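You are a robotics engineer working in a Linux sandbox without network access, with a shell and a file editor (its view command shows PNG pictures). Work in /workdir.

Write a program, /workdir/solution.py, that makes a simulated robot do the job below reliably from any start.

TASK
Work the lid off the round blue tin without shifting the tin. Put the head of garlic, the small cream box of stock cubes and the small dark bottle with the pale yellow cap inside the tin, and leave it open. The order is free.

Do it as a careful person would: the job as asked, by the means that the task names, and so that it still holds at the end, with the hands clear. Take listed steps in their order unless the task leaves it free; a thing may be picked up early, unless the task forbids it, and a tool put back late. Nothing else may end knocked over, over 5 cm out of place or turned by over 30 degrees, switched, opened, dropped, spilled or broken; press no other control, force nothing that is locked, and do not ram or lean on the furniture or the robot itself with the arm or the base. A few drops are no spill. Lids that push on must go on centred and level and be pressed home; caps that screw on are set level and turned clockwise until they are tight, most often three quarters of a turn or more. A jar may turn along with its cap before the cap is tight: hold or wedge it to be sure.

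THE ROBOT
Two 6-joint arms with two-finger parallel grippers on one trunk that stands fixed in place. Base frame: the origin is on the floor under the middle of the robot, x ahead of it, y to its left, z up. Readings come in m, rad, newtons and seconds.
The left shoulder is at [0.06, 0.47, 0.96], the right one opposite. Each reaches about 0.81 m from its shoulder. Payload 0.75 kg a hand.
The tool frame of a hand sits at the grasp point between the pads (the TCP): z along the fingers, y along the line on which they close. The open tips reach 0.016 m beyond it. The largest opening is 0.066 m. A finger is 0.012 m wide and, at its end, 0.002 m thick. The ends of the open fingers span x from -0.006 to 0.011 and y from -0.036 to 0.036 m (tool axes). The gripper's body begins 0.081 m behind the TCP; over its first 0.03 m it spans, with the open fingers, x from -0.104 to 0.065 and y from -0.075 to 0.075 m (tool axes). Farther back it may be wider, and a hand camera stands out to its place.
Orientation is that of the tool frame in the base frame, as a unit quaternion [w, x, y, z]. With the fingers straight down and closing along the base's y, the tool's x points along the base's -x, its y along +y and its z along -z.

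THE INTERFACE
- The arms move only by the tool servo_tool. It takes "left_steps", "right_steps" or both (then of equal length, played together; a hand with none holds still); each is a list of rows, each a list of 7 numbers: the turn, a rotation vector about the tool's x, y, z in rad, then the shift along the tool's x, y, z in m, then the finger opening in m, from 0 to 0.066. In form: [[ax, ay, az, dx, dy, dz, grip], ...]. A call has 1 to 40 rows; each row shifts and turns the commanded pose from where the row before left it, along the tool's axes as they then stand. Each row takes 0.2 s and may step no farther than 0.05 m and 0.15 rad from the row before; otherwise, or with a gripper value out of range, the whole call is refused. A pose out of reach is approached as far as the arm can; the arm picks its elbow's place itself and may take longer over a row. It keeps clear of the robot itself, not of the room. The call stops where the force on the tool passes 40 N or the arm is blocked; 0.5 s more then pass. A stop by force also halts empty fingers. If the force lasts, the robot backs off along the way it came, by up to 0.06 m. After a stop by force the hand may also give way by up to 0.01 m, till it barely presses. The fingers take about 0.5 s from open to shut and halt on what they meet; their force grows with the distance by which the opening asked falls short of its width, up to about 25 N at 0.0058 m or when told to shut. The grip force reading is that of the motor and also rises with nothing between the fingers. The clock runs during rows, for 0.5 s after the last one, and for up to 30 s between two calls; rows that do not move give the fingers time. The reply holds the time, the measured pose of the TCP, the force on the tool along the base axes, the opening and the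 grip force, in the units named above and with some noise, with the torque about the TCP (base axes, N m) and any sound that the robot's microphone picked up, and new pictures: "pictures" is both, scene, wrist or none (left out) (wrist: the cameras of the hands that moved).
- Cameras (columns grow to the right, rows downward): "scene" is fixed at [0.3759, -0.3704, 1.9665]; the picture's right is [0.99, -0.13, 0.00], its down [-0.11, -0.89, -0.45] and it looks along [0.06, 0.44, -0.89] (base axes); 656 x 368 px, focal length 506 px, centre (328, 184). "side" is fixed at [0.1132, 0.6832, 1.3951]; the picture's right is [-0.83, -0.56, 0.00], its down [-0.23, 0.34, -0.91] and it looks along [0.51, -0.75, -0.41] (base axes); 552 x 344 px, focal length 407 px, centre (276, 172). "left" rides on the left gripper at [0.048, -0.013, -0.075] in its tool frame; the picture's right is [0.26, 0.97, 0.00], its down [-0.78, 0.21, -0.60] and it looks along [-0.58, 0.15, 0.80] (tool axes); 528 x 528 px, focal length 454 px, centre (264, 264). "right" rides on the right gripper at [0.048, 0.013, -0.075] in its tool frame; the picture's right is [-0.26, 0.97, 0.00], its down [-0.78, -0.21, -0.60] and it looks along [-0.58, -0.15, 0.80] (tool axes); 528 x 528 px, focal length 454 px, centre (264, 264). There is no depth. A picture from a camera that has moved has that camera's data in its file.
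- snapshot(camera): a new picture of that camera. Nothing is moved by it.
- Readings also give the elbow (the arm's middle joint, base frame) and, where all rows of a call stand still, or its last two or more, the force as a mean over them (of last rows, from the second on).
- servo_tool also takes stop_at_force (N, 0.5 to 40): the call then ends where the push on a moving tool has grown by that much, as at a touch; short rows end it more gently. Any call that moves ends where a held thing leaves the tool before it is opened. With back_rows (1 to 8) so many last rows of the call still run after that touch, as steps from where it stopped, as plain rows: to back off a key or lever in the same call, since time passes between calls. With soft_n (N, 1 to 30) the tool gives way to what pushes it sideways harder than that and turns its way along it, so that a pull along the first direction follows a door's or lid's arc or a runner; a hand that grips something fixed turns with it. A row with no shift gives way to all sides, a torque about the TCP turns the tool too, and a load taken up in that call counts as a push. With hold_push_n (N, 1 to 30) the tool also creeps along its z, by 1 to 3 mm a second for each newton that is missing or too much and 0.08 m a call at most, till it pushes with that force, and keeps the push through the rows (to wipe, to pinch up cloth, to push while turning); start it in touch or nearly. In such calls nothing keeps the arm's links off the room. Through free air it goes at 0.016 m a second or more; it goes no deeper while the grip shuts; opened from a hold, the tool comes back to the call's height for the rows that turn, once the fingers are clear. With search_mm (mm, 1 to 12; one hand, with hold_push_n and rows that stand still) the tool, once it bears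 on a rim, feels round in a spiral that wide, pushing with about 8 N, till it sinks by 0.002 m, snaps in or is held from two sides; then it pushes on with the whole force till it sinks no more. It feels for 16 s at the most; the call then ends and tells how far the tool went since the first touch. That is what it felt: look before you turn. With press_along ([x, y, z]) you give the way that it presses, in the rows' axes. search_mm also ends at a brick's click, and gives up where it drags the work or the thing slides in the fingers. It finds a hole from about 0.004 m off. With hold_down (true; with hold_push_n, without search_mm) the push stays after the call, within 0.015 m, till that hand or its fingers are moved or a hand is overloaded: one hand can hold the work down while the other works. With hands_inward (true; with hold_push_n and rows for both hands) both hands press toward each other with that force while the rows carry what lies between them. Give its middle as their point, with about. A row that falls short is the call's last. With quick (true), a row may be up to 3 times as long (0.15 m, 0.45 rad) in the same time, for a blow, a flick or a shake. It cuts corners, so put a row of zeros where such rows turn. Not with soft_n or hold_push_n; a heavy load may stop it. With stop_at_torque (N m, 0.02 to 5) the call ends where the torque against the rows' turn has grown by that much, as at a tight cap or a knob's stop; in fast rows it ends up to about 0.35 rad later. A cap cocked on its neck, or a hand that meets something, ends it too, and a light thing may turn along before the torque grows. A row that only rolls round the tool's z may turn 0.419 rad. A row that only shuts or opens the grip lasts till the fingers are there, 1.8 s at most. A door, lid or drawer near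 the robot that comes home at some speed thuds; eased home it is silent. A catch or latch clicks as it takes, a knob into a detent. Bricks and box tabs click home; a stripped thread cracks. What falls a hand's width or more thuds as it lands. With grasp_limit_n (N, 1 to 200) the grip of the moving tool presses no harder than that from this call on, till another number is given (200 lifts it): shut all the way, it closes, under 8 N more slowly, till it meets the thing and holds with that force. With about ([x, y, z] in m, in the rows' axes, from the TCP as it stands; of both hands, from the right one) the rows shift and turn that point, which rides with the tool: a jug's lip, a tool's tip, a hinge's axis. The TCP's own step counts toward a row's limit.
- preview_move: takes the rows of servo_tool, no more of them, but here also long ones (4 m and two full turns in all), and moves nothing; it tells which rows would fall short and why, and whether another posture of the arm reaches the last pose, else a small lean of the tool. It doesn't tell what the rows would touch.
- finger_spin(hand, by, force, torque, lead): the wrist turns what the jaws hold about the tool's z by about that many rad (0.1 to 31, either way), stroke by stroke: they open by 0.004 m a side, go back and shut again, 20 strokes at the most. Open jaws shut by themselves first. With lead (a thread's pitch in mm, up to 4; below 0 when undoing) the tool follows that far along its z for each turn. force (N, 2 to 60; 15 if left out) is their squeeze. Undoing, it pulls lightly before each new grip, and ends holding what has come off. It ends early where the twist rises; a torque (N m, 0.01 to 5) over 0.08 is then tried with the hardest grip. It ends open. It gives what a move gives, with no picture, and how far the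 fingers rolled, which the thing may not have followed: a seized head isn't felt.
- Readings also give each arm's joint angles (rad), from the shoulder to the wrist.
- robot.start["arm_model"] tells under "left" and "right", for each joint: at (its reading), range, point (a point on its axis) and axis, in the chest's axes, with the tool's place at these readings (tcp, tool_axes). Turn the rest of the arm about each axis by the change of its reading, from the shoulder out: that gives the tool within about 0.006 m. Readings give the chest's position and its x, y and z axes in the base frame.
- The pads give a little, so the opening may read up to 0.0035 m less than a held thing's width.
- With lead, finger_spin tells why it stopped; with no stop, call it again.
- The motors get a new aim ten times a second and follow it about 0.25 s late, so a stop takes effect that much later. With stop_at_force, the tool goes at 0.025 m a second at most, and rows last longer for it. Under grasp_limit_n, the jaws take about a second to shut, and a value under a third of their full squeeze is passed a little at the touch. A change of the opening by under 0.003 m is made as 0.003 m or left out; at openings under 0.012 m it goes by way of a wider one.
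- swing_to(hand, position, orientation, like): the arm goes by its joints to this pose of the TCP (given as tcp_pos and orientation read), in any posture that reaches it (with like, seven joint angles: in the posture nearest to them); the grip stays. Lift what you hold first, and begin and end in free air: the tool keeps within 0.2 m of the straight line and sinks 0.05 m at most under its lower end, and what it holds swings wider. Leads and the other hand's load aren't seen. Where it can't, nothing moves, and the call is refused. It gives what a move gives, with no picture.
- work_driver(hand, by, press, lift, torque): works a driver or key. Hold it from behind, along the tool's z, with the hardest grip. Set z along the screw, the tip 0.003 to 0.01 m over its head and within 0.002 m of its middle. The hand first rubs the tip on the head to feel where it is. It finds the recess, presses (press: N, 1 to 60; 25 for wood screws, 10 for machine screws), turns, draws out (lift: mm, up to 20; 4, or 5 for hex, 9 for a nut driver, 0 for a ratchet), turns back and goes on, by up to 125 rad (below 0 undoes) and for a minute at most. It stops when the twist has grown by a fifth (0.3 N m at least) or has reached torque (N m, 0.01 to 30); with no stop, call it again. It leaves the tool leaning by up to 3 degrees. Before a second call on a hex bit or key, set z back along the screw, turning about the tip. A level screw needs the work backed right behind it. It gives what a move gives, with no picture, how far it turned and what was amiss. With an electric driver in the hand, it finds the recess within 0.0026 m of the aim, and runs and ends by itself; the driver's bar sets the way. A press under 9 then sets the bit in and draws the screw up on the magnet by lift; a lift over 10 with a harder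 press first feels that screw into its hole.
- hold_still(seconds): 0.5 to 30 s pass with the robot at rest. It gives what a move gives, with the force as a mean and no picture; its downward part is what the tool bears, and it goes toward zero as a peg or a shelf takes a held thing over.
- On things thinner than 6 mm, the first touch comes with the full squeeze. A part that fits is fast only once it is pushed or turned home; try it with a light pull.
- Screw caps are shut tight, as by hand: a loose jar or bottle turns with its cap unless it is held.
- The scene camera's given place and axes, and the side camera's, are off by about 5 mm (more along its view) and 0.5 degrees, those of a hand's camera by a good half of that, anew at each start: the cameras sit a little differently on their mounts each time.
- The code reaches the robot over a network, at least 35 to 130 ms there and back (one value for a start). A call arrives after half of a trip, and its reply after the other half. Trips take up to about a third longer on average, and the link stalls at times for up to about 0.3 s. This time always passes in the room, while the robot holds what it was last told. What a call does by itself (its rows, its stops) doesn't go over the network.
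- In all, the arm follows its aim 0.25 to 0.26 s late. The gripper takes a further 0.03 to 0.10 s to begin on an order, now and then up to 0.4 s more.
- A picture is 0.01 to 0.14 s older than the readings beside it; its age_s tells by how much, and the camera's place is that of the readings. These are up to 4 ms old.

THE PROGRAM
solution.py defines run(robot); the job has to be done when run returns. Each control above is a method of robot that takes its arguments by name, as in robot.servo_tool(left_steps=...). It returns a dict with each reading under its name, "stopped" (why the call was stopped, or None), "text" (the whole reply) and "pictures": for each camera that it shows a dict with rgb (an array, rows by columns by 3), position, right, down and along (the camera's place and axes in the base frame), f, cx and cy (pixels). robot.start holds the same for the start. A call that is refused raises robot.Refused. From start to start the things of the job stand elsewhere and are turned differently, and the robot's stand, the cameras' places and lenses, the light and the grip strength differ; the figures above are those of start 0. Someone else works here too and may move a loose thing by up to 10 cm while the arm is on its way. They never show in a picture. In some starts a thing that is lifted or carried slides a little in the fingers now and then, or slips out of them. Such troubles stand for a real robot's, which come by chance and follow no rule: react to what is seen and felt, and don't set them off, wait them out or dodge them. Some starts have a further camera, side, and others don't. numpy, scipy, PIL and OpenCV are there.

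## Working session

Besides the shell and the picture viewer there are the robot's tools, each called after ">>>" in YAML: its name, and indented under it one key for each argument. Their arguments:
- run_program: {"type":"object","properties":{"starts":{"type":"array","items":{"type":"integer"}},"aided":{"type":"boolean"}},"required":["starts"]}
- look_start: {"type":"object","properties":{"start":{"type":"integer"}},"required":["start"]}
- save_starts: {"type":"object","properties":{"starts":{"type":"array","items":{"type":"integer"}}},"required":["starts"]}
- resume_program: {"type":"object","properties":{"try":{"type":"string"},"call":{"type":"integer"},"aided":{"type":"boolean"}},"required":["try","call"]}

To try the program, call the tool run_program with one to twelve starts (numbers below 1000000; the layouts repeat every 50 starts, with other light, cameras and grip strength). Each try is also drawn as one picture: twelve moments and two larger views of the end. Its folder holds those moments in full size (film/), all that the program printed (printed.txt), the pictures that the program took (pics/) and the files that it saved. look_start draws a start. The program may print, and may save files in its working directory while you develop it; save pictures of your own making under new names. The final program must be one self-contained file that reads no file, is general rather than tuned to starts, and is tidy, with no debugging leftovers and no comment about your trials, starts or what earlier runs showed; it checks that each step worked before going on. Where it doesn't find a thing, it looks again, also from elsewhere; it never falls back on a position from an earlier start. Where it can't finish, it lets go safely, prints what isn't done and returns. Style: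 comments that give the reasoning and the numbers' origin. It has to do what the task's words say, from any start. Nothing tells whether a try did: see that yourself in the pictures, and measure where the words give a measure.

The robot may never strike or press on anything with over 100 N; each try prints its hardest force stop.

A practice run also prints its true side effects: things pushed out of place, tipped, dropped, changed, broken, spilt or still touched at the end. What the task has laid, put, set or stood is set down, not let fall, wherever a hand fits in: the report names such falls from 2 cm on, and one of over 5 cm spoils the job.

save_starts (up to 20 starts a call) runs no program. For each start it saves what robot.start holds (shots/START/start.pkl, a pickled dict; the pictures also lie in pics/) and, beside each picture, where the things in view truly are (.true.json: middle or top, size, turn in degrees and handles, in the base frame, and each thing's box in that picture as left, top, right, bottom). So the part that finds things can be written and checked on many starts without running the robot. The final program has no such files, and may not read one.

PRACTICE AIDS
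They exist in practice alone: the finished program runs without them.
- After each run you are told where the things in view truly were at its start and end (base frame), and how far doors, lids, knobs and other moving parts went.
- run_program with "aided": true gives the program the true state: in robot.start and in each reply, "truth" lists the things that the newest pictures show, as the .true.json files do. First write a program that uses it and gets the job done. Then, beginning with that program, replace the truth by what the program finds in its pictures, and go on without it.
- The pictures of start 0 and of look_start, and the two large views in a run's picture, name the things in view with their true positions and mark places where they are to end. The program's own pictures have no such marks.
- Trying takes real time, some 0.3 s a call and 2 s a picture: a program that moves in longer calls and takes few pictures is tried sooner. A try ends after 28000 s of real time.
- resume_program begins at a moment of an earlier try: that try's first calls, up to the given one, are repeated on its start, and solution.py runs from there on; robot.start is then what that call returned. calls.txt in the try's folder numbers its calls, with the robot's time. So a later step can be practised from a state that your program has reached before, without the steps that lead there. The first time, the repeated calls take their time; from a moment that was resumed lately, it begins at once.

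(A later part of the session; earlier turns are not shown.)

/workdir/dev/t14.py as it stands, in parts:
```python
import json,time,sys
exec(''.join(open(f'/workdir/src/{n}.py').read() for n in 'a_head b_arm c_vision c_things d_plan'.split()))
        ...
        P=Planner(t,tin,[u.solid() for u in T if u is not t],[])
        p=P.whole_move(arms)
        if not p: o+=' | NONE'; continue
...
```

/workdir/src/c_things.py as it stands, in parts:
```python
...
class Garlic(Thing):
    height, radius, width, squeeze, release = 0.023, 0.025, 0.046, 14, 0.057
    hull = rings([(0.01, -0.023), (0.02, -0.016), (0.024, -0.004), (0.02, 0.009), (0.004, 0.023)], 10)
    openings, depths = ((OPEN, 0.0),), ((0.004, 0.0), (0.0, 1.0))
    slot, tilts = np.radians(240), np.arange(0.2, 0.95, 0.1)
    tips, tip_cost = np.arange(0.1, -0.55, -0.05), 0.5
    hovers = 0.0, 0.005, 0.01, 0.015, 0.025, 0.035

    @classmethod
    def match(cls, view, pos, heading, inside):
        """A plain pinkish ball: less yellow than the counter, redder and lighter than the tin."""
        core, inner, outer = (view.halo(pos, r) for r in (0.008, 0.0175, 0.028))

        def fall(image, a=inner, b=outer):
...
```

```bash
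cd /workdir; for s in 0 3; do echo == $s; awk '/SPOT/{f=1} f{print} /DOWN/{exit}' runs/017_start$s/dbg.txt | cut -c1-150 | grep -v '  see.* 0.5 ' | head -60; done; ls runs/012_start2; grep -il 'fall\|dropped' runs/*/*.txt
```

```text
== 0
[30] SPOT [ 60. 440. -85.]
[34]   go l [ 467.8   46.7 1058.8] tilt 31 err [-2.5 -0.  -0.4] [ 0.8 -1.  -0.2] trim [0. 0. 0.] w 0.066
[34]   go l [ 467.8   46.7 1058.8] tilt 31 err [ 2.2  0.8 -5.7] [0.3 0.2 0.3] trim [-2.5  0.1 -0.5] w 0.066
[35]   go l [ 467.8   46.7 1058.8] tilt 31 err [1.  0.4 3.3] [-0.5 -0.3 -0.1] trim [-0.2  0.9 -6.2] w 0.066
[35]   see 10 Knob 0.03 [(1.0, [0.7, -0.3])]
[37]   go l [ 485.4   28.9 1017. ] tilt 31 err [0.6 0.  1.9] [-0.1 -0.4 -0.3] trim [-0.2  0.9 -6.2] w 0.066
[39] HEARD ['heard: pop']
[39]   grip l 0.0 0.0201
[42]   go l [ 485.    26.4 1048.9] tilt 31 err [ 0.5 -0.5 -3.9] [ 0.4  0.4 -0.1] trim [-0.2  0.9 -6.2] w 0.0201
[44]   go l [ 485.    26.4 1018.9] tilt 31 err [ 0.4 -0.6  0.5] [0.2 0.1 0. ] trim [-0.2  0.9 -6.2] w 0.0201
[45]   go l [ 485.    26.4 1022.9] tilt 32 err [ 1.2  0.8 -1.9] [ 0.1 -0.2 -0.3] trim [-0.2  0.9 -6.2] w 0.0201
[46]   go l [ 485.    26.4 1022.9] tilt 32 err [-0.   0.6  0.5] [ 0.1  0.  -0.2] trim [-0.2  0.9 -6.2] w 0.0201
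[47]   go l [ 485.    26.4 1022.9] tilt 31 err [-0.2  0.1  1.1] [ 0.1 -0.1  0. ] trim [-0.2  0.9 -6.2] w 0.0201
[50]   go l [ 485.    26.4 1048.9] tilt 31 err [ 0.1 -1.5 -4.1] [ 0.4  0.4 -0.4] trim [-0.2  0.9 -6.2] w 0.0201
[52]   go l [ 485.    26.4 1018.9] tilt 31 err [ 1.5 -0.8  0.2] [ 0.1  0.3 -0. ] trim [-0.2  0.9 -6.2] w 0.02
[53]   go l [ 485.    26.4 1022.9] tilt 31 err [0.6 1.2 0.1] [ 0.5 -0.  -0.2] trim [-0.2  0.9 -6.2] w 0.02
[54]   go l [ 485.    26.4 1022.9] tilt 32 err [-0.7 -0.9  0.9] [ 0.1  0.1 -0.1] trim [-0.2  0.9 -6.2] w 0.02
[55]   go l [ 485.    26.4 1022.9] tilt 31 err [ 0.4 -0.5 -1.7] [ 0.1  0.1 -0. ] trim [-0.2  0.9 -6.2] w 0.02
[58]   go l [ 485.    26.4 1048.9] tilt 31 err [ 1.1 -1.2 -3.8] [ 0.3  0.3 -0. ] trim [-0.2  0.9 -6.2] w 0.02
[61]   go l [ 485.    26.4 1018.9] tilt 32 err [ 1.  -0.5  6. ] [-0.  -0.2 -0.6] trim [-0.2  0.9 -6.2] w 0.0202
[62]   go l [ 485.    26.4 1018.9] tilt 32 err [ 0.3 -0.3  4.8] [ 0.3 -0.3 -0.7] trim [-0.2  0.9 -6.2] w 0.0202
[63]   go l [ 485.2   26.1 1023.6] tilt 32 err [0.4 0.4 0. ] [ 0.1 -0.1  0. ] trim [-0.2  0.9 -6.2] w 0.0202
[65]   grip l 0.066 0.0659
[66]   go l [ 478.    33.6 1093.9] tilt 32 err [ 1.6 -0.8  0.1] [ 0.1 -0.2  0. ] trim [-0.2  0.9 -6.2] w 0.0659
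[66] PRINT Trouble with the lid: the lid does not come off.
[70]   go l [ 270.  520. 1170.] tilt 9 err [-2.3 -1.   8.2] [-0.7 -0.2 -0.5] trim [-0.2  0.9 -6.2] w 0.0659
[73]   go l [ 382.1  107.4 1159.5] tilt 18 err [-2.1 -3.8 -0.3] [ 0.2 -0.1 -0.1] trim [-0.2  0.9 -6.2] w 0.0659
[76]   go l [ 270.  520. 1170.] tilt 8 err [ 1.  -1.4  6.2] [-0.9  0.3 -0.4] trim [-0.2  0.9 -6.2] w 0.0659
[80]   go l [ 353.   443.1 1201.6] tilt 6 err [-0.7  1.3  6.1] [-0.2 -0.   0.1] trim [-0.2  0.9 -6.2] w 0.0659
[80] SPOT [ 60. 460. -85.]
[83]   go l [ 468.3   44.4 1058.8] tilt 31 err [-2.4 -0.4  5.9] [-0.2 -0.4 -0.2] trim [-0.2  0.9 -6.2] w 0.0659
[84]   go l [ 468.3   44.4 1058.8] tilt 30 err [ 0.4 -0.8 -8.6] [ 0.4  0.6 -0.2] trim [-2.7  0.6 -0.4] w 0.0659
[85]   go l [ 468.3   44.4 1058.8] tilt 31 err [ 2.2 -0.5  2.4] [ 0.3 -0.2  0.3] trim [-2.3 -0.2 -8.9] w 0.0659
[85]   see 15 Knob 0.03 [(1.0, [1.9, -1.4])]
[87]   go l [ 485.9   26.5 1017. ] tilt 31 err [ 1.4 -0.7  4.1] [-0.1 -0.4  0.3] trim [-2.3 -0.2 -8.9] w 0.0659
[88]   go l [ 485.9   26.5 1017. ] tilt 31 err [1.8 0.2 2.4] [-0.3 -0.3 -0.1] trim [-0.9 -0.9 -4.9] w 0.0659
[89]   go l [ 485.9   26.5 1017. ] tilt 32 err [1.1 0.4 2.3] [-0.5 -0.4 -0.1] trim [ 0.9 -0.7 -2.4] w 0.0659
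[90] HEARD ['heard: snap']
[90]   grip l 0.0 0.0201
[94] HEARD ['heard: pop']
[94]   go l [ 485.4   27.2 1049.8] tilt 31 err [-0.4  0.9 -6.5] [0.5 0.4 0. ] trim [ 0.9 -0.7 -2.4] w 0.0201
[95]   go l [ 477.6   35.3 1094.8] tilt 31 err [-1.1 -0.7 -2.6] [ 0.5  0.5 -0.1] trim [ 0.9 -0.7 -2.4] w 0.0201
[99]   go l [ 544.4  485.5 1094.8] tilt 31 err [0.4 0.8 2.4] [-0.4  0.7 -0.2] trim [ 0.9 -0.7 -2.4] w 0.0201
[101]   go l [ 544.4  485.5 1018.8] tilt 30 err [-0.2  1.7  2.3] [-0.1  1.2 -0.1] trim [ 0.9 -0.7 -2.4] w 0.0201
[102]   go l [544.4 485.5 988.8] tilt 30 err [-0.7  1.8  0.5] [-0.1  1.3  0.1] trim [ 0.9 -0.7 -2.4] w 0.0201
[103]   go l [544.4 485.5 988.8] tilt 31 err [-0.8  0.1  1.6] [-0.1 -0.2  0.1] trim [ 0.2  1.1 -1.8] w 0.0201
[104]   go l [544.4 485.5 984.8] tilt 31 err [-0.3 -1.2 -0.4] [ 0.1 -0.2 -0.3] trim [ 0.2  1.1 -1.8] w 0.0201
[105]   go l [544.4 485.5 980.8] tilt 31 err [ 0.1 -1.3 -0.1] [-0.1 -0.1 -0.1] trim [ 0.2  1.1 -1.8] w 0.0201
[106]   go l [544.4 485.5 976.8] tilt 32 err [-0.2 -0.8  1. ] [-0.1 -0.3 -0. ] trim [ 0.2  1.1 -1.8] w 0.0201
[107]   go l [544.4 485.5 972.8] tilt 32 err [0.6 1.2 1.5] [-0.  -0.4  0.1] trim [ 0.2  1.1 -1.8] w 0.0201
[108]   go l [544.4 485.5 968.8] tilt 32 err [-0.4  1.2  1.1] [-0.  -0.3  0.1] trim [ 0.2  1.1 -1.8] w 0.0201
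[109]   go l [544.4 485.5 964.8] tilt 32 err [0.1 1.2 1.4] [-0.1 -0.4  0.2] trim [ 0.2  1.1 -1.8] w 0.0201
[110]   go l [544.4 485.5 960.8] tilt 32 err [0.1 1.2 1.1] [-0.1 -0.3  0.2] trim [ 0.2  1.1 -1.8] w 0.0201
[111]   go l [544.4 485.5 956.8] tilt 31 err [-0.2  1.2  1. ] [-0.1 -0.2  0.2] trim [ 0.2  1.1 -1.8] w 0.0201
[112]   go l [544.4 485.5 952.8] tilt 32 err [-0.   1.2  1.2] [-0.1 -0.3  0.2] trim [ 0.2  1.1 -1.8] w 0.0201
[113]   go l [544.4 485.5 948.8] tilt 32 err [0.2 0.4 1.9] [ 0.1 -0.3 -0.4] trim [ 0.2  1.1 -1.8] w 0.0201
[114]   go l [544.4 485.5 945.8] tilt 32 err [0.3 0.2 4.6] [ 0.  -0.4 -0.5] trim [ 0.2  1.1 -1.8] w 0.0201
[114] DOWN 1.6 ()  w 0.0201
== 3
[31] SPOT [  0. 500. -85.]
[35]   go l [ 470.6  -39.4 1047.6] tilt 51 err [-1.8  1.9  9. ] [-0.1 -1.5  0.2] trim [0. 0. 0.] w 0.066
[36]   go l [ 470.6  -39.4 1047.6] tilt 49 err [  2.9   0.1 -17. ] [1.1 0.5 0.2] trim [-1.9  2.   8.9] w 0.066
[37]   go l [ 470.6  -39.4 1047.6] tilt 50 err [0.5 0.4 2.8] [ 0.   0.  -0.2] trim [ 0.9  2.1 -8.1] w 0.066
[37]   see 10 Knob 0.03 [(0.67, [4.9, -5.8])]
[39]   go l [ 491.7  -66.6 1016. ] tilt 50 err [0.6 1.8 1.7] [ 0.   0.1 -0. ] trim [ 0.9  2.1 -8.1] w 0.066
[40]   go l [ 491.7  -66.6 1016. ] tilt 50 err [ 1.1 -0.7  1.1] [-0.  -0.   0.1] trim [ 1.5  3.9 -6.5] w 0.066
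[41]   go l [ 491.7  -66.6 1016. ] tilt 51 err [-0.3 -1.3  1.9] [-0.3 -0.2  0. ] trim [ 2.6  3.1 -5.3] w 0.066
[42] HEARD ['heard: pop']
[42]   grip l 0.0 0.0201
[46]   go l [ 490.7  -67.3 1047.1] tilt 51 err [-1.4 -1.8 -0.6] [-0.2 -0.3  0.1] trim [ 2.6  3.1 -5.3] w 0.0201
[48]   go l [ 490.7  -67.3 1017.1] tilt 52 err [-0.9 -0.4  2.3] [-0.9 -0.1  0. ] trim [ 2.6  3.1 -5.3] w 0.0199
[50]   go l [ 490.7  -67.3 1021.1] tilt 51 err [-0.3 -0.7 -1.4] [-0.1  0.2  0.1] trim [ 2.6  3.1 -5.3] w 0.0199
[50]   go l [ 490.7  -67.3 1021.1] tilt 51 err [-0.7 -1.4 -0.6] [-0.3  0.3  0. ] trim [ 2.6  3.1 -5.3] w 0.0199
[51]   go l [ 490.7  -67.3 1021.1] tilt 51 err [-0.4 -1.3 -0.2] [ 0.1 -0.1 -0.1] trim [ 2.6  3.1 -5.3] w 0.0199
[54]   go l [ 490.7  -67.3 1047.1] tilt 51 err [-0.4 -0.6 -1.8] [-0.   0.1 -0.2] trim [ 2.6  3.1 -5.3] w 0.0199
[57]   go l [ 490.7  -67.3 1017.1] tilt 51 err [-0.4 -0.8  2. ] [-0.8 -0.   0.1] trim [ 2.6  3.1 -5.3] w 0.0199
[58]   go l [ 490.7  -67.3 1021.1] tilt 51 err [-0.2 -1.3 -1.3] [ 0.1 -0.  -0. ] trim [ 2.6  3.1 -5.3] w 0.0199
[59]   go l [ 490.7  -67.3 1021.1] tilt 51 err [-1.5 -3.  -0.6] [-0.5  0.2  0.1] trim [ 2.6  3.1 -5.3] w 0.0199
[60]   go l [ 490.7  -67.3 1021.1] tilt 51 err [-0.3 -1.5 -2. ] [-0.1  0.2  0.1] trim [ 2.6  3.1 -5.3] w 0.0199
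[63]   go l [ 490.7  -67.3 1047.1] tilt 51 err [-0.7 -1.3 -5.3] [-0.   0.3  0.1] trim [ 2.6  3.1 -5.3] w 0.0199
[65]   go l [ 490.7  -67.3 1017.1] tilt 51 err [-0.5 -1.2  2. ] [-0.6  0.   0.3] trim [ 2.6  3.1 -5.3] w 0.0199
[66]   go l [ 490.7  -67.3 1017.1] tilt 51 err [-1.3 -1.5  1.1] [-0.6  0.2  0.1] trim [ 2.6  3.1 -5.3] w 0.0199
[67]   go l [ 489.3  -68.8 1018.2] tilt 51 err [ 0.5  0.1 -0.3] [-0.1 -0.   0.2] trim [ 2.6  3.1 -5.3] w 0.0199
[70]   grip l 0.066 0.0655
[72] HEARD ['heard: snap']
[72]   go l [ 487.1  -62.8 1092.1] tilt 51 err [-0.8 -1.9 -3. ] [-0.2 -0.   0.2] trim [ 2.6  3.1 -5.3] w 0.0655
[72] PRINT Trouble with the lid: the lid does not come off.
[76]   go l [ 270.  520. 1170.] tilt 8 err [-5.8 -1.8  4.3] [-0.9  0.1  0. ] trim [ 2.6  3.1 -5.3] w 0.0655
[80]   go l [ 381.8   38.7 1138. ] tilt 26 err [-4.1 -7.8 -4.6] [ 0.1  0.2 -0.2] trim [ 2.6  3.1 -5.3] w 0.0655
[83]   go l [ 270.  520. 1170.] tilt 8 err [-7.  -5.6  4.6] [-1.3  0.1  0. ] trim [ 2.6  3.1 -5.3] w 0.0655
[87]   go l [ 356.1  380.1 1201.6] tilt 6 err [-4.  -2.3  0.5] [-0.5  0.3  0.2] trim [ 2.6  3.1 -5.3] w 0.0655
[87] SPOT [  0. 500. -85.]
[91]   go l [ 469.5  -40.8 1047.6] tilt 52 err [-3.3 -0.6 15.6] [-1.5 -0.7 -0. ] trim [ 2.6  3.1 -5.3] w 0.0655
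[91]   see 15 Knob 0.03 [(0.74, [4.3, -4.5])]
[93]   go l [ 490.6  -67.9 1016. ] tilt 51 err [-1.3 -2.4  2.4] [-0.5 -0.3 -0. ] trim [ 2.6  3.1 -5.3] w 0.0655
[94]   go l [ 490.6  -67.9 1016. ] tilt 51 err [1.5 0.  2.6] [-0.4 -0.1  0. ] trim [ 1.3  0.6 -3. ] w 0.0655
[95]   go l [ 490.6  -67.9 1016. ] tilt 51 err [1.  0.2 1.9] [-0.4 -0.3  0.2] trim [ 2.8  0.7 -0.4] w 0.0655
[96]   grip l 0.0 0.0203
[99] HEARD ['heard: pop']
[99]   go l [ 491.1  -67.1 1047.4] tilt 49 err [ -1.3   0.6 -10.8] [1.2 0.7 0. ] trim [ 2.8  0.7 -0.4] w 0.0201
[101]   go l [ 487.   -61.9 1092.4] tilt 49 err [ -1.   -0.1 -14. ] [1.1 0.9 0. ] trim [ 2.8  0.7 -0.4] w 0.0201
[105]   go l [ 489.7  431.5 1092.4] tilt 50 err [-6.7  0.6 -3.2] [ 0.2  1.1 -0.3] trim [ 2.8  0.7 -0.4] w 0.0201
[107]   go l [ 489.7  431.5 1016.4] tilt 50 err [-5.7  1.2 -3. ] [-0.1  1.2 -0.1] trim [ 2.8  0.7 -0.4] w 0.0201
[108]   go l [489.7 431.5 986.4] tilt 50 err [-6.   0.5 -4. ] [0.2 1.  0.1] trim [ 2.8  0.7 -0.4] w 0.0201
[109]   go l [489.7 431.5 986.4] tilt 51 err [ 0.2 -0.7  1.3] [-0.1 -0.2 -0.2] trim [-3.2  1.2 -4.3] w 0.0201
[110]   go l [489.7 431.5 982.4] tilt 51 err [-0.2  0.2  0. ] [-0.1  0.1 -0. ] trim [-3.2  1.2 -4.3] w 0.0201
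[111]   go l [489.7 431.5 978.4] tilt 51 err [-1.   0.9 -0.4] [-0.   0.2  0.3] trim [-3.2  1.2 -4.3] w 0.0201
[112]   go l [489.7 431.5 974.4] tilt 51 err [0.1 0.1 0.1] [-0.1  0.  -0. ] trim [-3.2  1.2 -4.3] w 0.0201
[113]   go l [489.7 431.5 970.4] tilt 51 err [-0.4  0.2  0.6] [-0.  -0.1 -0. ] trim [-3.2  1.2 -4.3] w 0.0201
[114]   go l [489.7 431.5 966.4] tilt 51 err [-0.7  0.2 -0. ] [-0.  0. -0.] trim [-3.2  1.2 -4.3] w 0.0201
[115]   go l [489.7 431.5 962.4] tilt 51 err [0.1 0.  1.3] [-0.1 -0.1 -0.1] trim [-3.2  1.2 -4.3] w 0.0201
[116]   go l [489.7 431.5 958.4] tilt 51 err [0.6 0.  1. ] [-0.1 -0.  -0.1] trim [-3.2  1.2 -4.3] w 0.0201
[117]   go l [489.7 431.5 954.4] tilt 51 err [0.  0.4 0.8] [-0.1 -0.1  0.1] trim [-3.2  1.2 -4.3] w 0.0201
[118]   go l [489.7 431.5 950.4] tilt 51 err [0.5 0.4 1. ] [-0.1 -0.1  0.1] trim [-3.2  1.2 -4.3] w 0.0201
[119]   go l [489.7 431.5 946.4] tilt 51 err [1.5 0.2 4.5] [-0.1 -0.7 -0. ] trim [-3.2  1.2 -4.3] w 0.0201
[120]   go l [489.7 431.5 943.4] tilt 52 err [2.4 0.3 7.5] [-0.2 -1.1  0.1] trim [-3.2  1.2 -4.3] w 0.0201
[120] DOWN 4.5 ()  w 0.0201
calls.txt
dbg.txt
film
film.png
log.pkl
pics
printed.txt
solution.py
runs/002_start1/printed.txt
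```

```bash
cd /workdir; awk '/INSIDE/{f=1} f{print}' runs/017_start7/dbg.txt | cut -c1-170; echo; awk '/PICK/{f=1} f{print}' runs/017_start14/dbg.txt | cut -c1-170;  tail -8 runs/017_start7/calls.txt | cut -c1-300
```

```text
[131] INSIDE box of stock cubes True true-planned [ 0.9 -0.9 -0. ] tilt 0
[134]   go l [ 270.  520. 1170.] tilt 9 err [-1.6 -2.4  8. ] [-1.3 -0.5 -0.3] trim [  0.2   0.5 -10.6] w 0.0661
[134]   tin 19 1.0 [1.1 0.3 0. ] blue 0.0
[134]   see 19 Garlic 0.5 [(1.0, [-0.7, 1.4]), (0.7, [145.5, -102.2]), (0.65, [456.9, 550.3])]
[134]   see 19 Bottle 0.5 [(1.0, [1.3, -1.8]), (0.21, [-104.2, -583.4]), (0.2, [145.9, -61.2])]
[140]   go l [  21.4   12.2 1190. ] tilt 34 err [-3.7 -4.2 -1.3] [ 0.3 -1.7 -0.2] trim [  0.2   0.5 -10.6] w 0.0661
[140]   see 20 Garlic 0.12 [(0.85, [-3.9, 0.3]), (0.44, [22.6, -20.0]), (0.34, [-91.2, 30.2])]
[143]   go l [ 263.7  -78.1 1060. ] tilt 30 err [-1.1 -0.8 10.9] [-1.1 -1.4 -0.1] trim [  0.2   0.5 -10.6] w 0.0661
[143]   see 21 Garlic 0.12 [(0.92, [-3.8, 2.0]), (0.42, [10.1, -21.6]), (0.39, [-119.3, -3.9])]
[143] PICK head of garlic left cost 6.6 gap 15.2 open 66.0 err [-3.4  1.  -0. ]
[146]   go l [ 307.6 -137.2  975.4] tilt 52 err [ 0.7  0.8 -1.9] [ 0.1 -1.  -0. ] trim [  0.2   0.5 -10.6] w 0.0661
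[146]   see 22 Garlic 0.02 [(0.98, [1.8, -7.2])]
[147]   grip l 0.066 0.0661
[149]   go l [ 334.8 -199.   938.2] tilt 52 err [1.9 2.  0.9] [-0.3 -1.  -0.1] trim [  0.2   0.5 -10.6] w 0.0661
[151]   go l [ 334.8 -199.   938.2] tilt 51 err [ 1.9 -0.1 -0.1] [0.1 0.3 0.4] trim [ 2.1  2.4 -9.8] w 0.0661
[152] STOP servo_tool stopped in row 2 (left hand): the force on the tool passed its limit at 40 N (the readings are from after the stop); the commanded pose is now the m
[153]   go l [ 334.8 -199.   938.2] tilt 52 err [ 0.3 -0.5 11.2] [-0.8 -0.4  0. ] trim [0. 0. 0.] w 0.0661
[154] STOP servo_tool stopped in row 2 (left hand): the force on the tool passed its limit at 40 N (the readings are from after the stop); the commanded pose is now the m
[155]   go l [ 335.1 -199.5  949.4] tilt 53 err [ 0.  -0.1 10.4] [-0.7 -0.3  0. ] trim [0. 0. 0.] w 0.0661
[157]   grip l 0.066 0.0661
[158] STOP servo_tool stopped in row 3 (left hand): the force on the tool passed its limit at 40 N (the readings are from after the stop); the commanded pose is now the m
[159]   go l [ 308.7 -138.2  975.4] tilt 52 err [-0.3  0.4 -0.8] [-0.2 -0.3 -0.1] trim [0. 0. 0.] w 0.0661
[159] PRINT Trouble with the head of garlic: the fingers do not get down to the head of garlic.
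[165]   go l [ 270.  520. 1170.] tilt 8 err [ 0.2  5.5 -5. ] [-1.3  0.5  0. ] trim [0. 0. 0.] w 0.0661
[165]   tin 23 1.0 [1.1 0.4 0. ] blue 0.0
[165]   see 23 Garlic 0.5 [(1.0, [-0.8, 1.3]), (0.7, [144.9, -103.2]), (0.65, [456.9, 550.7])]
[165]   see 23 Bottle 0.5 [(1.0, [1.3, -1.9]), (0.2, [145.7, -61.3]), (0.18, [-106.4, -571.7])]
[171]   go l [  21.4   12.2 1190. ] tilt 34 err [-0.6  1.3 -2.7] [-0.2 -0.7  0. ] trim [0. 0. 0.] w 0.0661
[171]   see 24 Garlic 0.12 [(0.85, [-3.1, 0.3]), (0.45, [23.0, -20.5]), (0.31, [-90.8, 30.7])]
[174]   go l [ 264.3  -78.  1060. ] tilt 29 err [-1.8  2.6 12.9] [-1.2 -0.5 -0.1] trim [0. 0. 0.] w 0.0661
[174]   see 25 Garlic 0.12 [(0.85, [-4.6, 3.6]), (0.4, [9.3, -20.7]), (0.33, [-117.9, -7.0])]
[174] PICK head of garlic left cost 6.5 gap 15.2 open 66.0 err [-3.8  2.   0. ]
[177]   go l [ 297.6 -141.3  975.4] tilt 52 err [-3.2  0.9  0.7] [-0.3 -0.1 -0.2] trim [0. 0. 0.] w 0.0661
[178]   go l [ 297.6 -141.3  975.4] tilt 52 err [ 0.1 -1.   1. ] [-0.3  0.2  0. ] trim [-3.2  0.9  0.7] w 0.0661
[178]   see 26 Garlic 0.02 [(1.0, [1.7, -3.8])]
[179]   grip l 0.066 0.0661
[181]   go l [ 333.5 -197.9  938.2] tilt 51 err [ 1.5 -2.4  0.3] [-0.   0.3  0.2] trim [-3.2  0.9  0.7] w 0.0661
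[182] STOP servo_tool stopped in row 2 (left hand): the force on the tool passed its limit at 40 N (the readings are from after the stop); the commanded pose is now the m
[184] STOP servo_tool stopped in row 2 (left hand): the force on the tool passed its limit at 40 N (the readings are from after the stop); the commanded pose is now the m
[185]   go l [ 333.5 -197.9  938.2] tilt 52 err [ 0.3 -0.1  2.2] [-0.2  0.  -0.1] trim [0. 0. 0.] w 0.0661
[187]   grip l 0.0 0.046
[187] GOT head of garlic err [-3.8  1.7  0. ] w 0.046
[190] STOP servo_tool stopped in row 9 (left hand): the held thing left the tool; the commanded pose is now the measured one
[190] HEARD ['heard: thud']

[81] PICK box of stock cubes left cost 0.8 gap 27.8 open 58.0 err [-5.1  1.9  0. ]
[84]   go l [ 483.5  213.6 1022.4] tilt 12 err [ 1.  -1.8 -1.2] [ 0.2 -0.3 -0.3] trim [ 0.7  4.4 -0.1] w 0.066
[85]   go l [ 483.5  213.6 1022.4] tilt 11 err [ 0.1 -0.  -3.2] [ 0.   0.1 -0. ] trim [ 1.6  2.6 -1.2] w 0.066
[86]   go l [ 483.5  213.6 1022.4] tilt 11 err [1.4 0.8 2.2] [ 0.1 -0.   0.1] trim [ 1.8  2.5 -4.5] w 0.066
[86]   see 14 Box 0.02 [(1.0, [-5.3, 1.5])]
[88]   grip l 0.057999999999999996 0.0579
[90]   go l [506.1 199.4 951.3] tilt 11 err [ 0.2  0.5 -1.9] [0.1 0.2 0.1] trim [ 1.8  2.5 -4.5] w 0.0579
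[93]   grip l 0.0 0.0293
[93] GOT box of stock cubes err [-6.2  0.6  0. ] w 0.0293
[95] STOP servo_tool stopped in row 6 (left hand): the held thing left the tool; the commanded pose is now the measured one
[97]   grip l 0.041999999999999996 0.0418
118 179.2 s servo_tool
119 181.2 s servo_tool
120 182.4 s servo_tool
121 183.6 s servo_tool
122 184.6 s servo_tool
123 186.6 s servo_tool
124 189.6 s servo_tool
125 190.6 s servo_tool
```

```bash
cd /workdir; awk '/PICK head/{f=1} f{print}' runs/017_start8/dbg.txt | cut -c1-170 | awk '!/  go / || NR<45'
```

```text
[136] PICK head of garlic right cost 0.6 gap 12.3 open 66.0 err [5.  0.9 0. ]
[140]   go r [ 456.9 -222.   979.6] tilt 46 err [-0.1 -1.  -0.1] [-0.8 -0.6 -0.1] trim [0. 0. 0.] w 0.0659
[140]   see 22 Garlic 0.02 [(0.62, [5.2, -2.4])]
[141]   grip r 0.066 0.0659
[143]   go r [ 514.2 -200.5  935.9] tilt 46 err [ 1.4 -0.7 -0.3] [-0.8 -0.5  0.2] trim [0. 0. 0.] w 0.0659
[144]   go r [ 514.2 -200.5  935.9] tilt 46 err [-0.4  0.8 -1.4] [-0.1  0.3  0. ] trim [ 1.3 -0.5 -0.3] w 0.0659
[146]   grip r 0.0 0.0448
[146] GOT head of garlic err [ 4.9 -1.4  0. ] w 0.0448
[149]   go r [ 514.2 -200.5 1047.9] tilt 46 err [-3.6 -0.4 -0.6] [ 0.1  0.1 -0.3] trim [ 1.3 -0.5 -0.3] w 0.0448
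[151]   go r [ 518.   -36.7 1065.4] tilt 36 err [-1.1  0.8 -5.3] [-0.5 -0.3 -0.2] trim [ 1.3 -0.5 -0.3] w 0.0448
[152]   go r [ 518.   -36.7 1065.4] tilt 36 err [-0.8  0.5 -0.3] [ 0.   0.1 -0.1] trim [ 0.1  0.4 -5.5] w 0.0448
[152]   tin 24 0.83 [-0.5  0.4  0. ] blue 0.0
[153]   go r [ 518.   -36.7 1065.4] tilt 36 err [0.2 0.2 1.3] [ 0.1  0.2 -0.1] trim [ 0.1  0.4 -5.5] w 0.0448
[154]   go r [ 518.   -36.7 1042.4] tilt 33 err [ 0.5 -0.3  2.2] [ 0.2 -0.2  0. ] trim [ 0.1  0.4 -5.5] w 0.0448
[155]   go r [ 518.   -36.7 1017.4] tilt 31 err [ 0.4 -1.3 -0.6] [-0.1  0.  -0.2] trim [ 0.1  0.4 -5.5] w 0.0448
[157]   go r [518.  -36.7 997.4] tilt 27 err [ 0.3 -1.   1.5] [-0.2  0.2  0.2] trim [ 0.1  0.4 -5.5] w 0.0448
[158]   go r [518.  -36.7 993.4] tilt 27 err [ 0.8 -0.7  1.7] [-0.1  0.1  0.1] trim [ 0.1  0.4 -5.5] w 0.0448
[159]   go r [518.  -36.7 989.3] tilt 27 err [ 0.3 -1.3 -2.7] [-0.1  0.1 -0. ] trim [ 0.1  0.4 -5.5] w 0.0448
[160]   go r [518.  -36.7 981.4] tilt 27 err [ 0.3 -1.3  4.6] [ 0.4 -0.3 -0. ] trim [ 0.1  0.4 -5.5] w 0.0448
[160]   go r [518.  -36.7 977.4] tilt 26 err [-0.1 -1.6  1. ] [-0.1  0.2  0. ] trim [ 0.1  0.4 -5.5] w 0.0448
[162]   go r [518.  -36.7 973.4] tilt 26 err [-0.4 -2.1 -1.9] [-0.2  0.3 -0.1] trim [ 0.1  0.4 -5.5] w 0.0448
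[162]   go r [518.  -36.7 969.4] tilt 26 err [ 0.1 -1.8 -1. ] [-0.1  0.2 -0.2] trim [ 0.1  0.4 -5.5] w 0.0448
[164]   go r [518.  -36.7 965.4] tilt 26 err [ 0.5 -1.6  0.2] [-0.1 -0.   0.1] trim [ 0.1  0.4 -5.5] w 0.0448
[164]   go r [518.  -36.7 961.4] tilt 26 err [ 0.  -1.   0.9] [-0.2 -0.1  0.2] trim [ 0.1  0.4 -5.5] w 0.0448
[165]   go r [518.  -36.7 957.4] tilt 26 err [-1.   0.6  1.9] [0.2 0.3 0.1] trim [ 0.1  0.4 -5.5] w 0.0448
[165] DOWN 1.9 (0.0,) ('foot', np.float64(11.0), 'tilt', 20) w 0.0448
[167]   go r [517.  -36.1 959.3] tilt 26 err [-0.4 -0.4 -1.8] [-0.1  0.1  0.1] trim [ 0.1  0.4 -5.5] w 0.0448
[168]   grip r 0.057 0.0564
[171]   go r [ 518.   -36.7 1065.4] tilt 36 err [-0.6  0.7  1.1] [-0.   0.1 -0. ] trim [ 0.1  0.4 -5.5] w 0.0567
[171] PUT head of garlic [-16.5 -28.6 -58. ]
[172]   grip r 0.066 0.0656
[174]   go r [ 424.1  -90.5 1120.5] tilt 19 err [-2.1  1.  -0.1] [-0.2  0.1 -0. ] trim [ 0.1  0.4 -5.5] w 0.0656
[174]   see 26 Garlic 0.03 [(0.36, [20.1, 12.3])]
[174] INSIDE head of garlic False true-planned [-35.5 -15.4  -1. ] tilt 74
[174] PRINT The head of garlic was set down in the tin, but the picture does not show it clearly.
[177]   go r [ 270. -520. 1170.] tilt 8 err [-2.4 -0.5  4.7] [1.4 0.2 0. ] trim [ 0.1  0.4 -5.5] w 0.0656
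[177]   tin 27 1.0 [-1.9 -2.5  0. ] blue 0.0
[177]   see 27 Bottle 0.5 [(0.99, [1.9, 1.2])]
[180]   go l [ 515.6  379.2 1190. ] tilt 28 err [-1.8 -0.7 10. ] [-0.8  0.2 -0.2] trim [  2.9   0.8 -10.3] w 0.0659
[180]   see 28 Bottle 0.12 [(0.98, [-5.7, 5.2]), (0.21, [64.7, 72.5]), (0.18, [55.8, -87.7])]
[183]   go l [ 582.1  240.  1085.2] tilt 29 err [-4.1  0.  16.7] [-0.8 -0.7  0. ] trim [  2.9   0.8 -10.3] w 0.0659
[183]   see 29 Bottle 0.12 [(0.95, [-5.5, 4.4]), (0.51, [59.1, -72.0]), (0.29, [46.8, 43.1])]
[183] PICK small bottle left cost 0.0 gap 91.5 open 48.0 err [-5.4  4.5  0. ]
[185]   go l [ 648.2  228.4 1044.2] tilt 57 err [-1.   0.8  4.7] [-0.2  0.2  0.2] trim [  2.9   0.8 -10.3] w 0.0659
[186]   see 30 Bottle 0.02 [(0.45, [-3.0, 3.9])]
[186] PRINT Trouble with the small bottle: the small bottle is no longer where it was seen.
[190]   tin 31 1.0 [-1.9 -2.5  0. ] blue 0.0
[190]   see 31 Bottle 0.5 [(1.0, [2.0, 1.1])]
[194]   see 32 Bottle 0.12 [(0.98, [-5.9, 4.9]), (0.5, [75.1, -56.9]), (0.28, [64.1, 73.9])]
[196]   see 33 Bottle 0.12 [(0.89, [-7.1, 4.8]), (0.53, [57.2, -70.6]), (0.28, [45.4, 43.1])]
[196]   see 33 LyingBottle 0.12 [(1.0, [-25.3, 10.3]), (0.85, [101.8, 38.6]), (0.69, [30.4, 0.5])]
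[198]   see 34 Bottle 0.12 [(1.0, [-4.4, 3.3]), (0.47, [77.7, -61.2]), (0.23, [67.1, 69.4])]
[200]   see 35 Bottle 0.12 [(0.9, [-7.0, 4.2]), (0.52, [57.0, -71.4]), (0.27, [45.0, 42.0])]
[200]   see 35 LyingBottle 0.12 [(1.0, [-24.6, 10.5]), (0.74, [101.1, 33.2]), (0.69, [30.6, -0.3])]
[202]   see 36 Bottle 0.08 [(0.23, [-144.8, -268.8]), (0.21, [-180.0, -281.2])]
[202]   see 36 LyingBottle 0.08 [(0.87, [-244.6, -240.4]), (0.51, [-260.5, -202.2]), (0.51, [-157.3, -140.7])]
[202] INSIDE small bottle True true-planned [184. 205. -30.] tilt 0
[206] PRINT Done.
```

```bash
cd /workdir; grep -H 'see .* 0.02 \|no longer' runs/01[67]_*/dbg.txt | sed 's/runs.//; s/.dbg.txt//' | cut -c1-120; grep -H 'INSIDE\|DOWN' runs/017_*/dbg.txt | sed 's/runs.017_start//; s/.dbg.txt//; s/np.float64//' | cut -c1-120
```

```text
016_start1:[88]   see 14 Box 0.02 [(1.0, [-5.6, 1.9])]
016_start1:[142]   see 22 Garlic 0.02 [(0.66, [1.7, -6.6])]
016_start1:[188]   see 30 Bottle 0.02 [(0.6, [-11.5, 7.2])]
017_start0:[141]   see 19 Box 0.02 [(1.0, [1.3, 1.8])]
017_start0:[198]   see 27 Garlic 0.02 [(0.79, [5.8, -13.2])]
017_start0:[247]   see 35 Bottle 0.02 [(0.56, [4.2, -3.6])]
017_start11:[90]   see 14 Box 0.02 [(1.0, [1.8, -0.9])]
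017_start11:[145]   see 22 Garlic 0.02 [(0.25, [-103.0, -35.6])]
017_start11:[145] PRINT Trouble with the head of garlic: the head of garlic is no longer where it was seen.
017_start11:[163]   see 26 Garlic 0.02 [(0.8, [2.6, -0.2])]
017_start11:[215]   see 34 Bottle 0.02 [(0.82, [0.3, 1.7])]
017_start12:[87]   see 14 Box 0.02 [(0.19, [65.2, -18.6])]
017_start12:[87] PRINT Trouble with the box of stock cubes: the box of stock cubes is no longer where it was seen.
017_start12:[106]   see 18 Box 0.02 [(1.0, [5.0, 2.8])]
017_start12:[157]   see 26 Garlic 0.02 [(0.93, [4.2, -0.4])]
017_start12:[207]   see 34 Bottle 0.02 [(0.68, [1.6, -1.7])]
017_start14:[86]   see 14 Box 0.02 [(1.0, [-5.3, 1.5])]
017_start2:[105]   see 14 Box 0.02 [(0.99, [-10.8, -9.9])]
017_start2:[157]   see 22 Garlic 0.02 [(1.0, [0.1, -0.9])]
017_start2:[204]   see 30 Bottle 0.02 [(0.42, [11.4, -6.6])]
017_start2:[204] PRINT Trouble with the small bottle: the small bottle is no longer where it was seen.
017_start2:[218]   see 34 Bottle 0.02 [(0.44, [-13.2, 7.5])]
017_start3:[143]   see 19 Box 0.02 [(1.0, [4.0, -2.2])]
017_start3:[194]   see 27 Garlic 0.02 [(1.0, [3.4, 2.1])]
017_start3:[242]   see 35 Bottle 0.02 [(0.87, [2.4, -0.3])]
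017_start7:[91]   see 14 Box 0.02 [(0.92, [-0.2, 1.7])]
017_start7:[146]   see 22 Garlic 0.02 [(0.98, [1.8, -7.2])]
017_start7:[178]   see 26 Garlic 0.02 [(1.0, [1.7, -3.8])]
017_start8:[89]   see 14 Box 0.02 [(1.0, [-3.7, 2.5])]
017_start8:[140]   see 22 Garlic 0.02 [(0.62, [5.2, -2.4])]
017_start8:[186]   see 30 Bottle 0.02 [(0.45, [-3.0, 3.9])]
017_start8:[186] PRINT Trouble with the small bottle: the small bottle is no longer where it was seen.
0:[114] DOWN 1.6 ()  w 0.0201
0:[172] DOWN 5.9 (0.003,) ('foot', (0.0), 'tilt', 0) w 0.0291
0:[181] INSIDE box of stock cubes True true-planned [-1.1  1.4 -0. ] tilt 0
0:[223] DOWN -3.2 (0.003,) ('foot', (-7.0), 'tilt', 17) w 0.0449
0:[233] INSIDE head of garlic True true-planned [ 3.4 -0.6  0. ] tilt 26
0:[277] DOWN 3.1 (0.003,) ('foot', (0.0), 'tilt', 3) w 0.0181
0:[287] INSIDE small bottle True true-planned [-1.7  0.2 -0. ] tilt 0
11:[66] DOWN 2.8 ()  w 0.0199
11:[119] DOWN 0.5 (0.0,) ('foot', (4.0), 'tilt', 11) w 0.0304
11:[128] INSIDE box of stock cubes True true-planned [-2.   0.1 -0. ] tilt 0
11:[192] DOWN -2.6 (0.003,) ('foot', (-15.0), 'tilt', 133) w 0.0445
11:[201] INSIDE head of garlic True true-planned [ 4.5  3.4 -1. ] tilt 141
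11:[246] DOWN 5.8 (0.003,) ('foot', (0.0), 'tilt', 3) w 0.0207
11:[254] INSIDE small bottle True true-planned [ 4.5 -3.6 -0. ] tilt 0
12:[64] DOWN 4.8 ()  w 0.02
12:[132] DOWN 0.6 (0.0,) ('foot', (7.0), 'tilt', 3) w 0.0289
12:[141] INSIDE box of stock cubes True true-planned [ 0.2 -0.3 -0. ] tilt 0
12:[186] DOWN -0.8 (0.0,) ('foot', (11.0), 'tilt', 29) w 0.0433
12:[194] INSIDE head of garlic True true-planned [ 5.1 -5.9  0. ] tilt 26
12:[235] DOWN 1.0 (0.003,) ('foot', (2.0), 'tilt', 0) w 0.0215
12:[244] INSIDE small bottle True true-planned [-1. -1. -0.] tilt 0
14:[64] DOWN 1.7 ()  w 0.0198
2:[80] DOWN 1.8 ()  w 0.0197
2:[135] DOWN -0.5 (0.003,) ('foot', (0.0), 'tilt', 6) w 0.0294
2:[143] INSIDE box of stock cubes True true-planned [-0.8 10.2 -0. ] tilt 0
2:[183] DOWN -1.0 (0.003,) ('foot', (-3.0), 'tilt', 20) w 0.0422
2:[191] INSIDE head of garlic True true-planned [-4.   2.1  0. ] tilt 26
2:[252] DOWN 4.6 (0.003,) ('foot', (6.0), 'tilt', 1) w 0.0207
2:[261] INSIDE small bottle True true-planned [ 1.9 -8.  -0. ] tilt 0
3:[120] DOWN 4.5 ()  w 0.0201
3:[171] DOWN 2.9 (0.0,) ('foot', (14.0), 'tilt', 4) w 0.0291
3:[179] INSIDE box of stock cubes True true-planned [ 0.4  1.2 -0. ] tilt 0
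3:[220] DOWN -3.7 (0.003,) ('foot', (-6.0), 'tilt', 18) w 0.0421
3:[228] INSIDE head of garlic True true-planned [9.3 0.5 0. ] tilt 46
3:[267] DOWN 1.4 (0.003,) ('foot', (0.0), 'tilt', 5) w 0.0184
3:[276] INSIDE small bottle True true-planned [ 0.6 -3.2 -0. ] tilt 0
7:[65] DOWN 3.7 ()  w 0.0201
7:[122] DOWN 5.2 (0.003,) ('foot', (0.0), 'tilt', 0) w 0.0289
7:[131] INSIDE box of stock cubes True true-planned [ 0.9 -0.9 -0. ] tilt 0
8:[66] DOWN 1.8 ()  w 0.0203
8:[117] DOWN 1.4 (0.0,) ('foot', (15.0), 'tilt', 9) w 0.0289
8:[125] INSIDE box of stock cubes True true-planned [-2.8  3.7 -0. ] tilt 0
8:[165] DOWN 1.9 (0.0,) ('foot', (11.0), 'tilt', 20) w 0.0448
8:[174] INSIDE head of garlic False true-planned [-35.5 -15.4  -1. ] tilt 74
8:[202] INSIDE small bottle True true-planned [184. 205. -30.] tilt 0
```

```bash
cd /workdir; sed -i 's/p=P.whole_move(arms)/p=P.whole_move(arms[1:] if os.environ.get("R") and i==1 else arms)/; s/^import json,time,sys/import json,time,sys,os/' dev/t14.py; R=1 python dev/t14.py 0 1 7 13 16 | cut -d'|' -f1,3
sed -i 's/slot, tilts = np.radians(240), np.arange(0.2, 0.95, 0.1)/slot, tilts = np.radians(240), np.r_[0.2:0.95:0.1, 0.97, 1.03]/; s/np.arange(0.1, -0.55, -0.05), 0.5/np.arange(0.1, -0.66, -0.05), 0.5/' src/c_things.py; python dev/t14.py 0 1 4 7 13 15 16 19 y z| cut -d'|' -f1,3
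```

```text
 0 | r  0.7+ 9.5 o66 t40>36>26 g 12,  3 h15 r33@-120 579 
 1 | r  0.7+ 8.9 o66 t40>37>26 g 12,  3 h15 r33@-105 588 
 7 | r  1.6+10.3 o66 t29>33>23 g 16,  3 h10 r33@-120 590 
13 | r  0.8+10.3 o66 t34>37>26 g 12,  3 h15 r33@-105 588 
16 | r  0.8+ 5.3 o66 t34>26>14 g 12,  4 h 0 r33@-120 578 
 0 | l  0.7+ 2.0 o66 t52>42>32 g 13, 11 h 0 r44@ -60 580 
 1 | l  0.7+ 1.2 o66 t40>24>17 g 12, 20 h 0 r44@ -75 578 
 4 | l  0.7+ 1.3 o66 t52>24>17 g 13, 20 h 0 r44@ -75 579 
 7 | l  1.5+ 1.5 o66 t59>27>22 g 15, 19 h 0 r55@ -75 579 
13 | l  3.4+ 1.5 o66 t56>26>24 g 10, 18 h 0 r55@ -75 589 
15 | l  0.6+ 1.3 o66 t52>24>17 g 13, 20 h 0 r44@ -75 579 
16 | l  0.6+ 1.5 o66 t59>36>28 g 13, 18 h 0 r55@ -75 579 
19 | r  0.9+ 4.9 o66 t34>26>14 g 12,  5 h 0 r33@-120 578 
 y | r  1.5+23.9 o66 t56>50>38 g 15,  0 h25 r33@-135 595 
 z | r  0.5+20.6 o66 t59>41>30 g 13,  0 h15 r33@-135 590 
```

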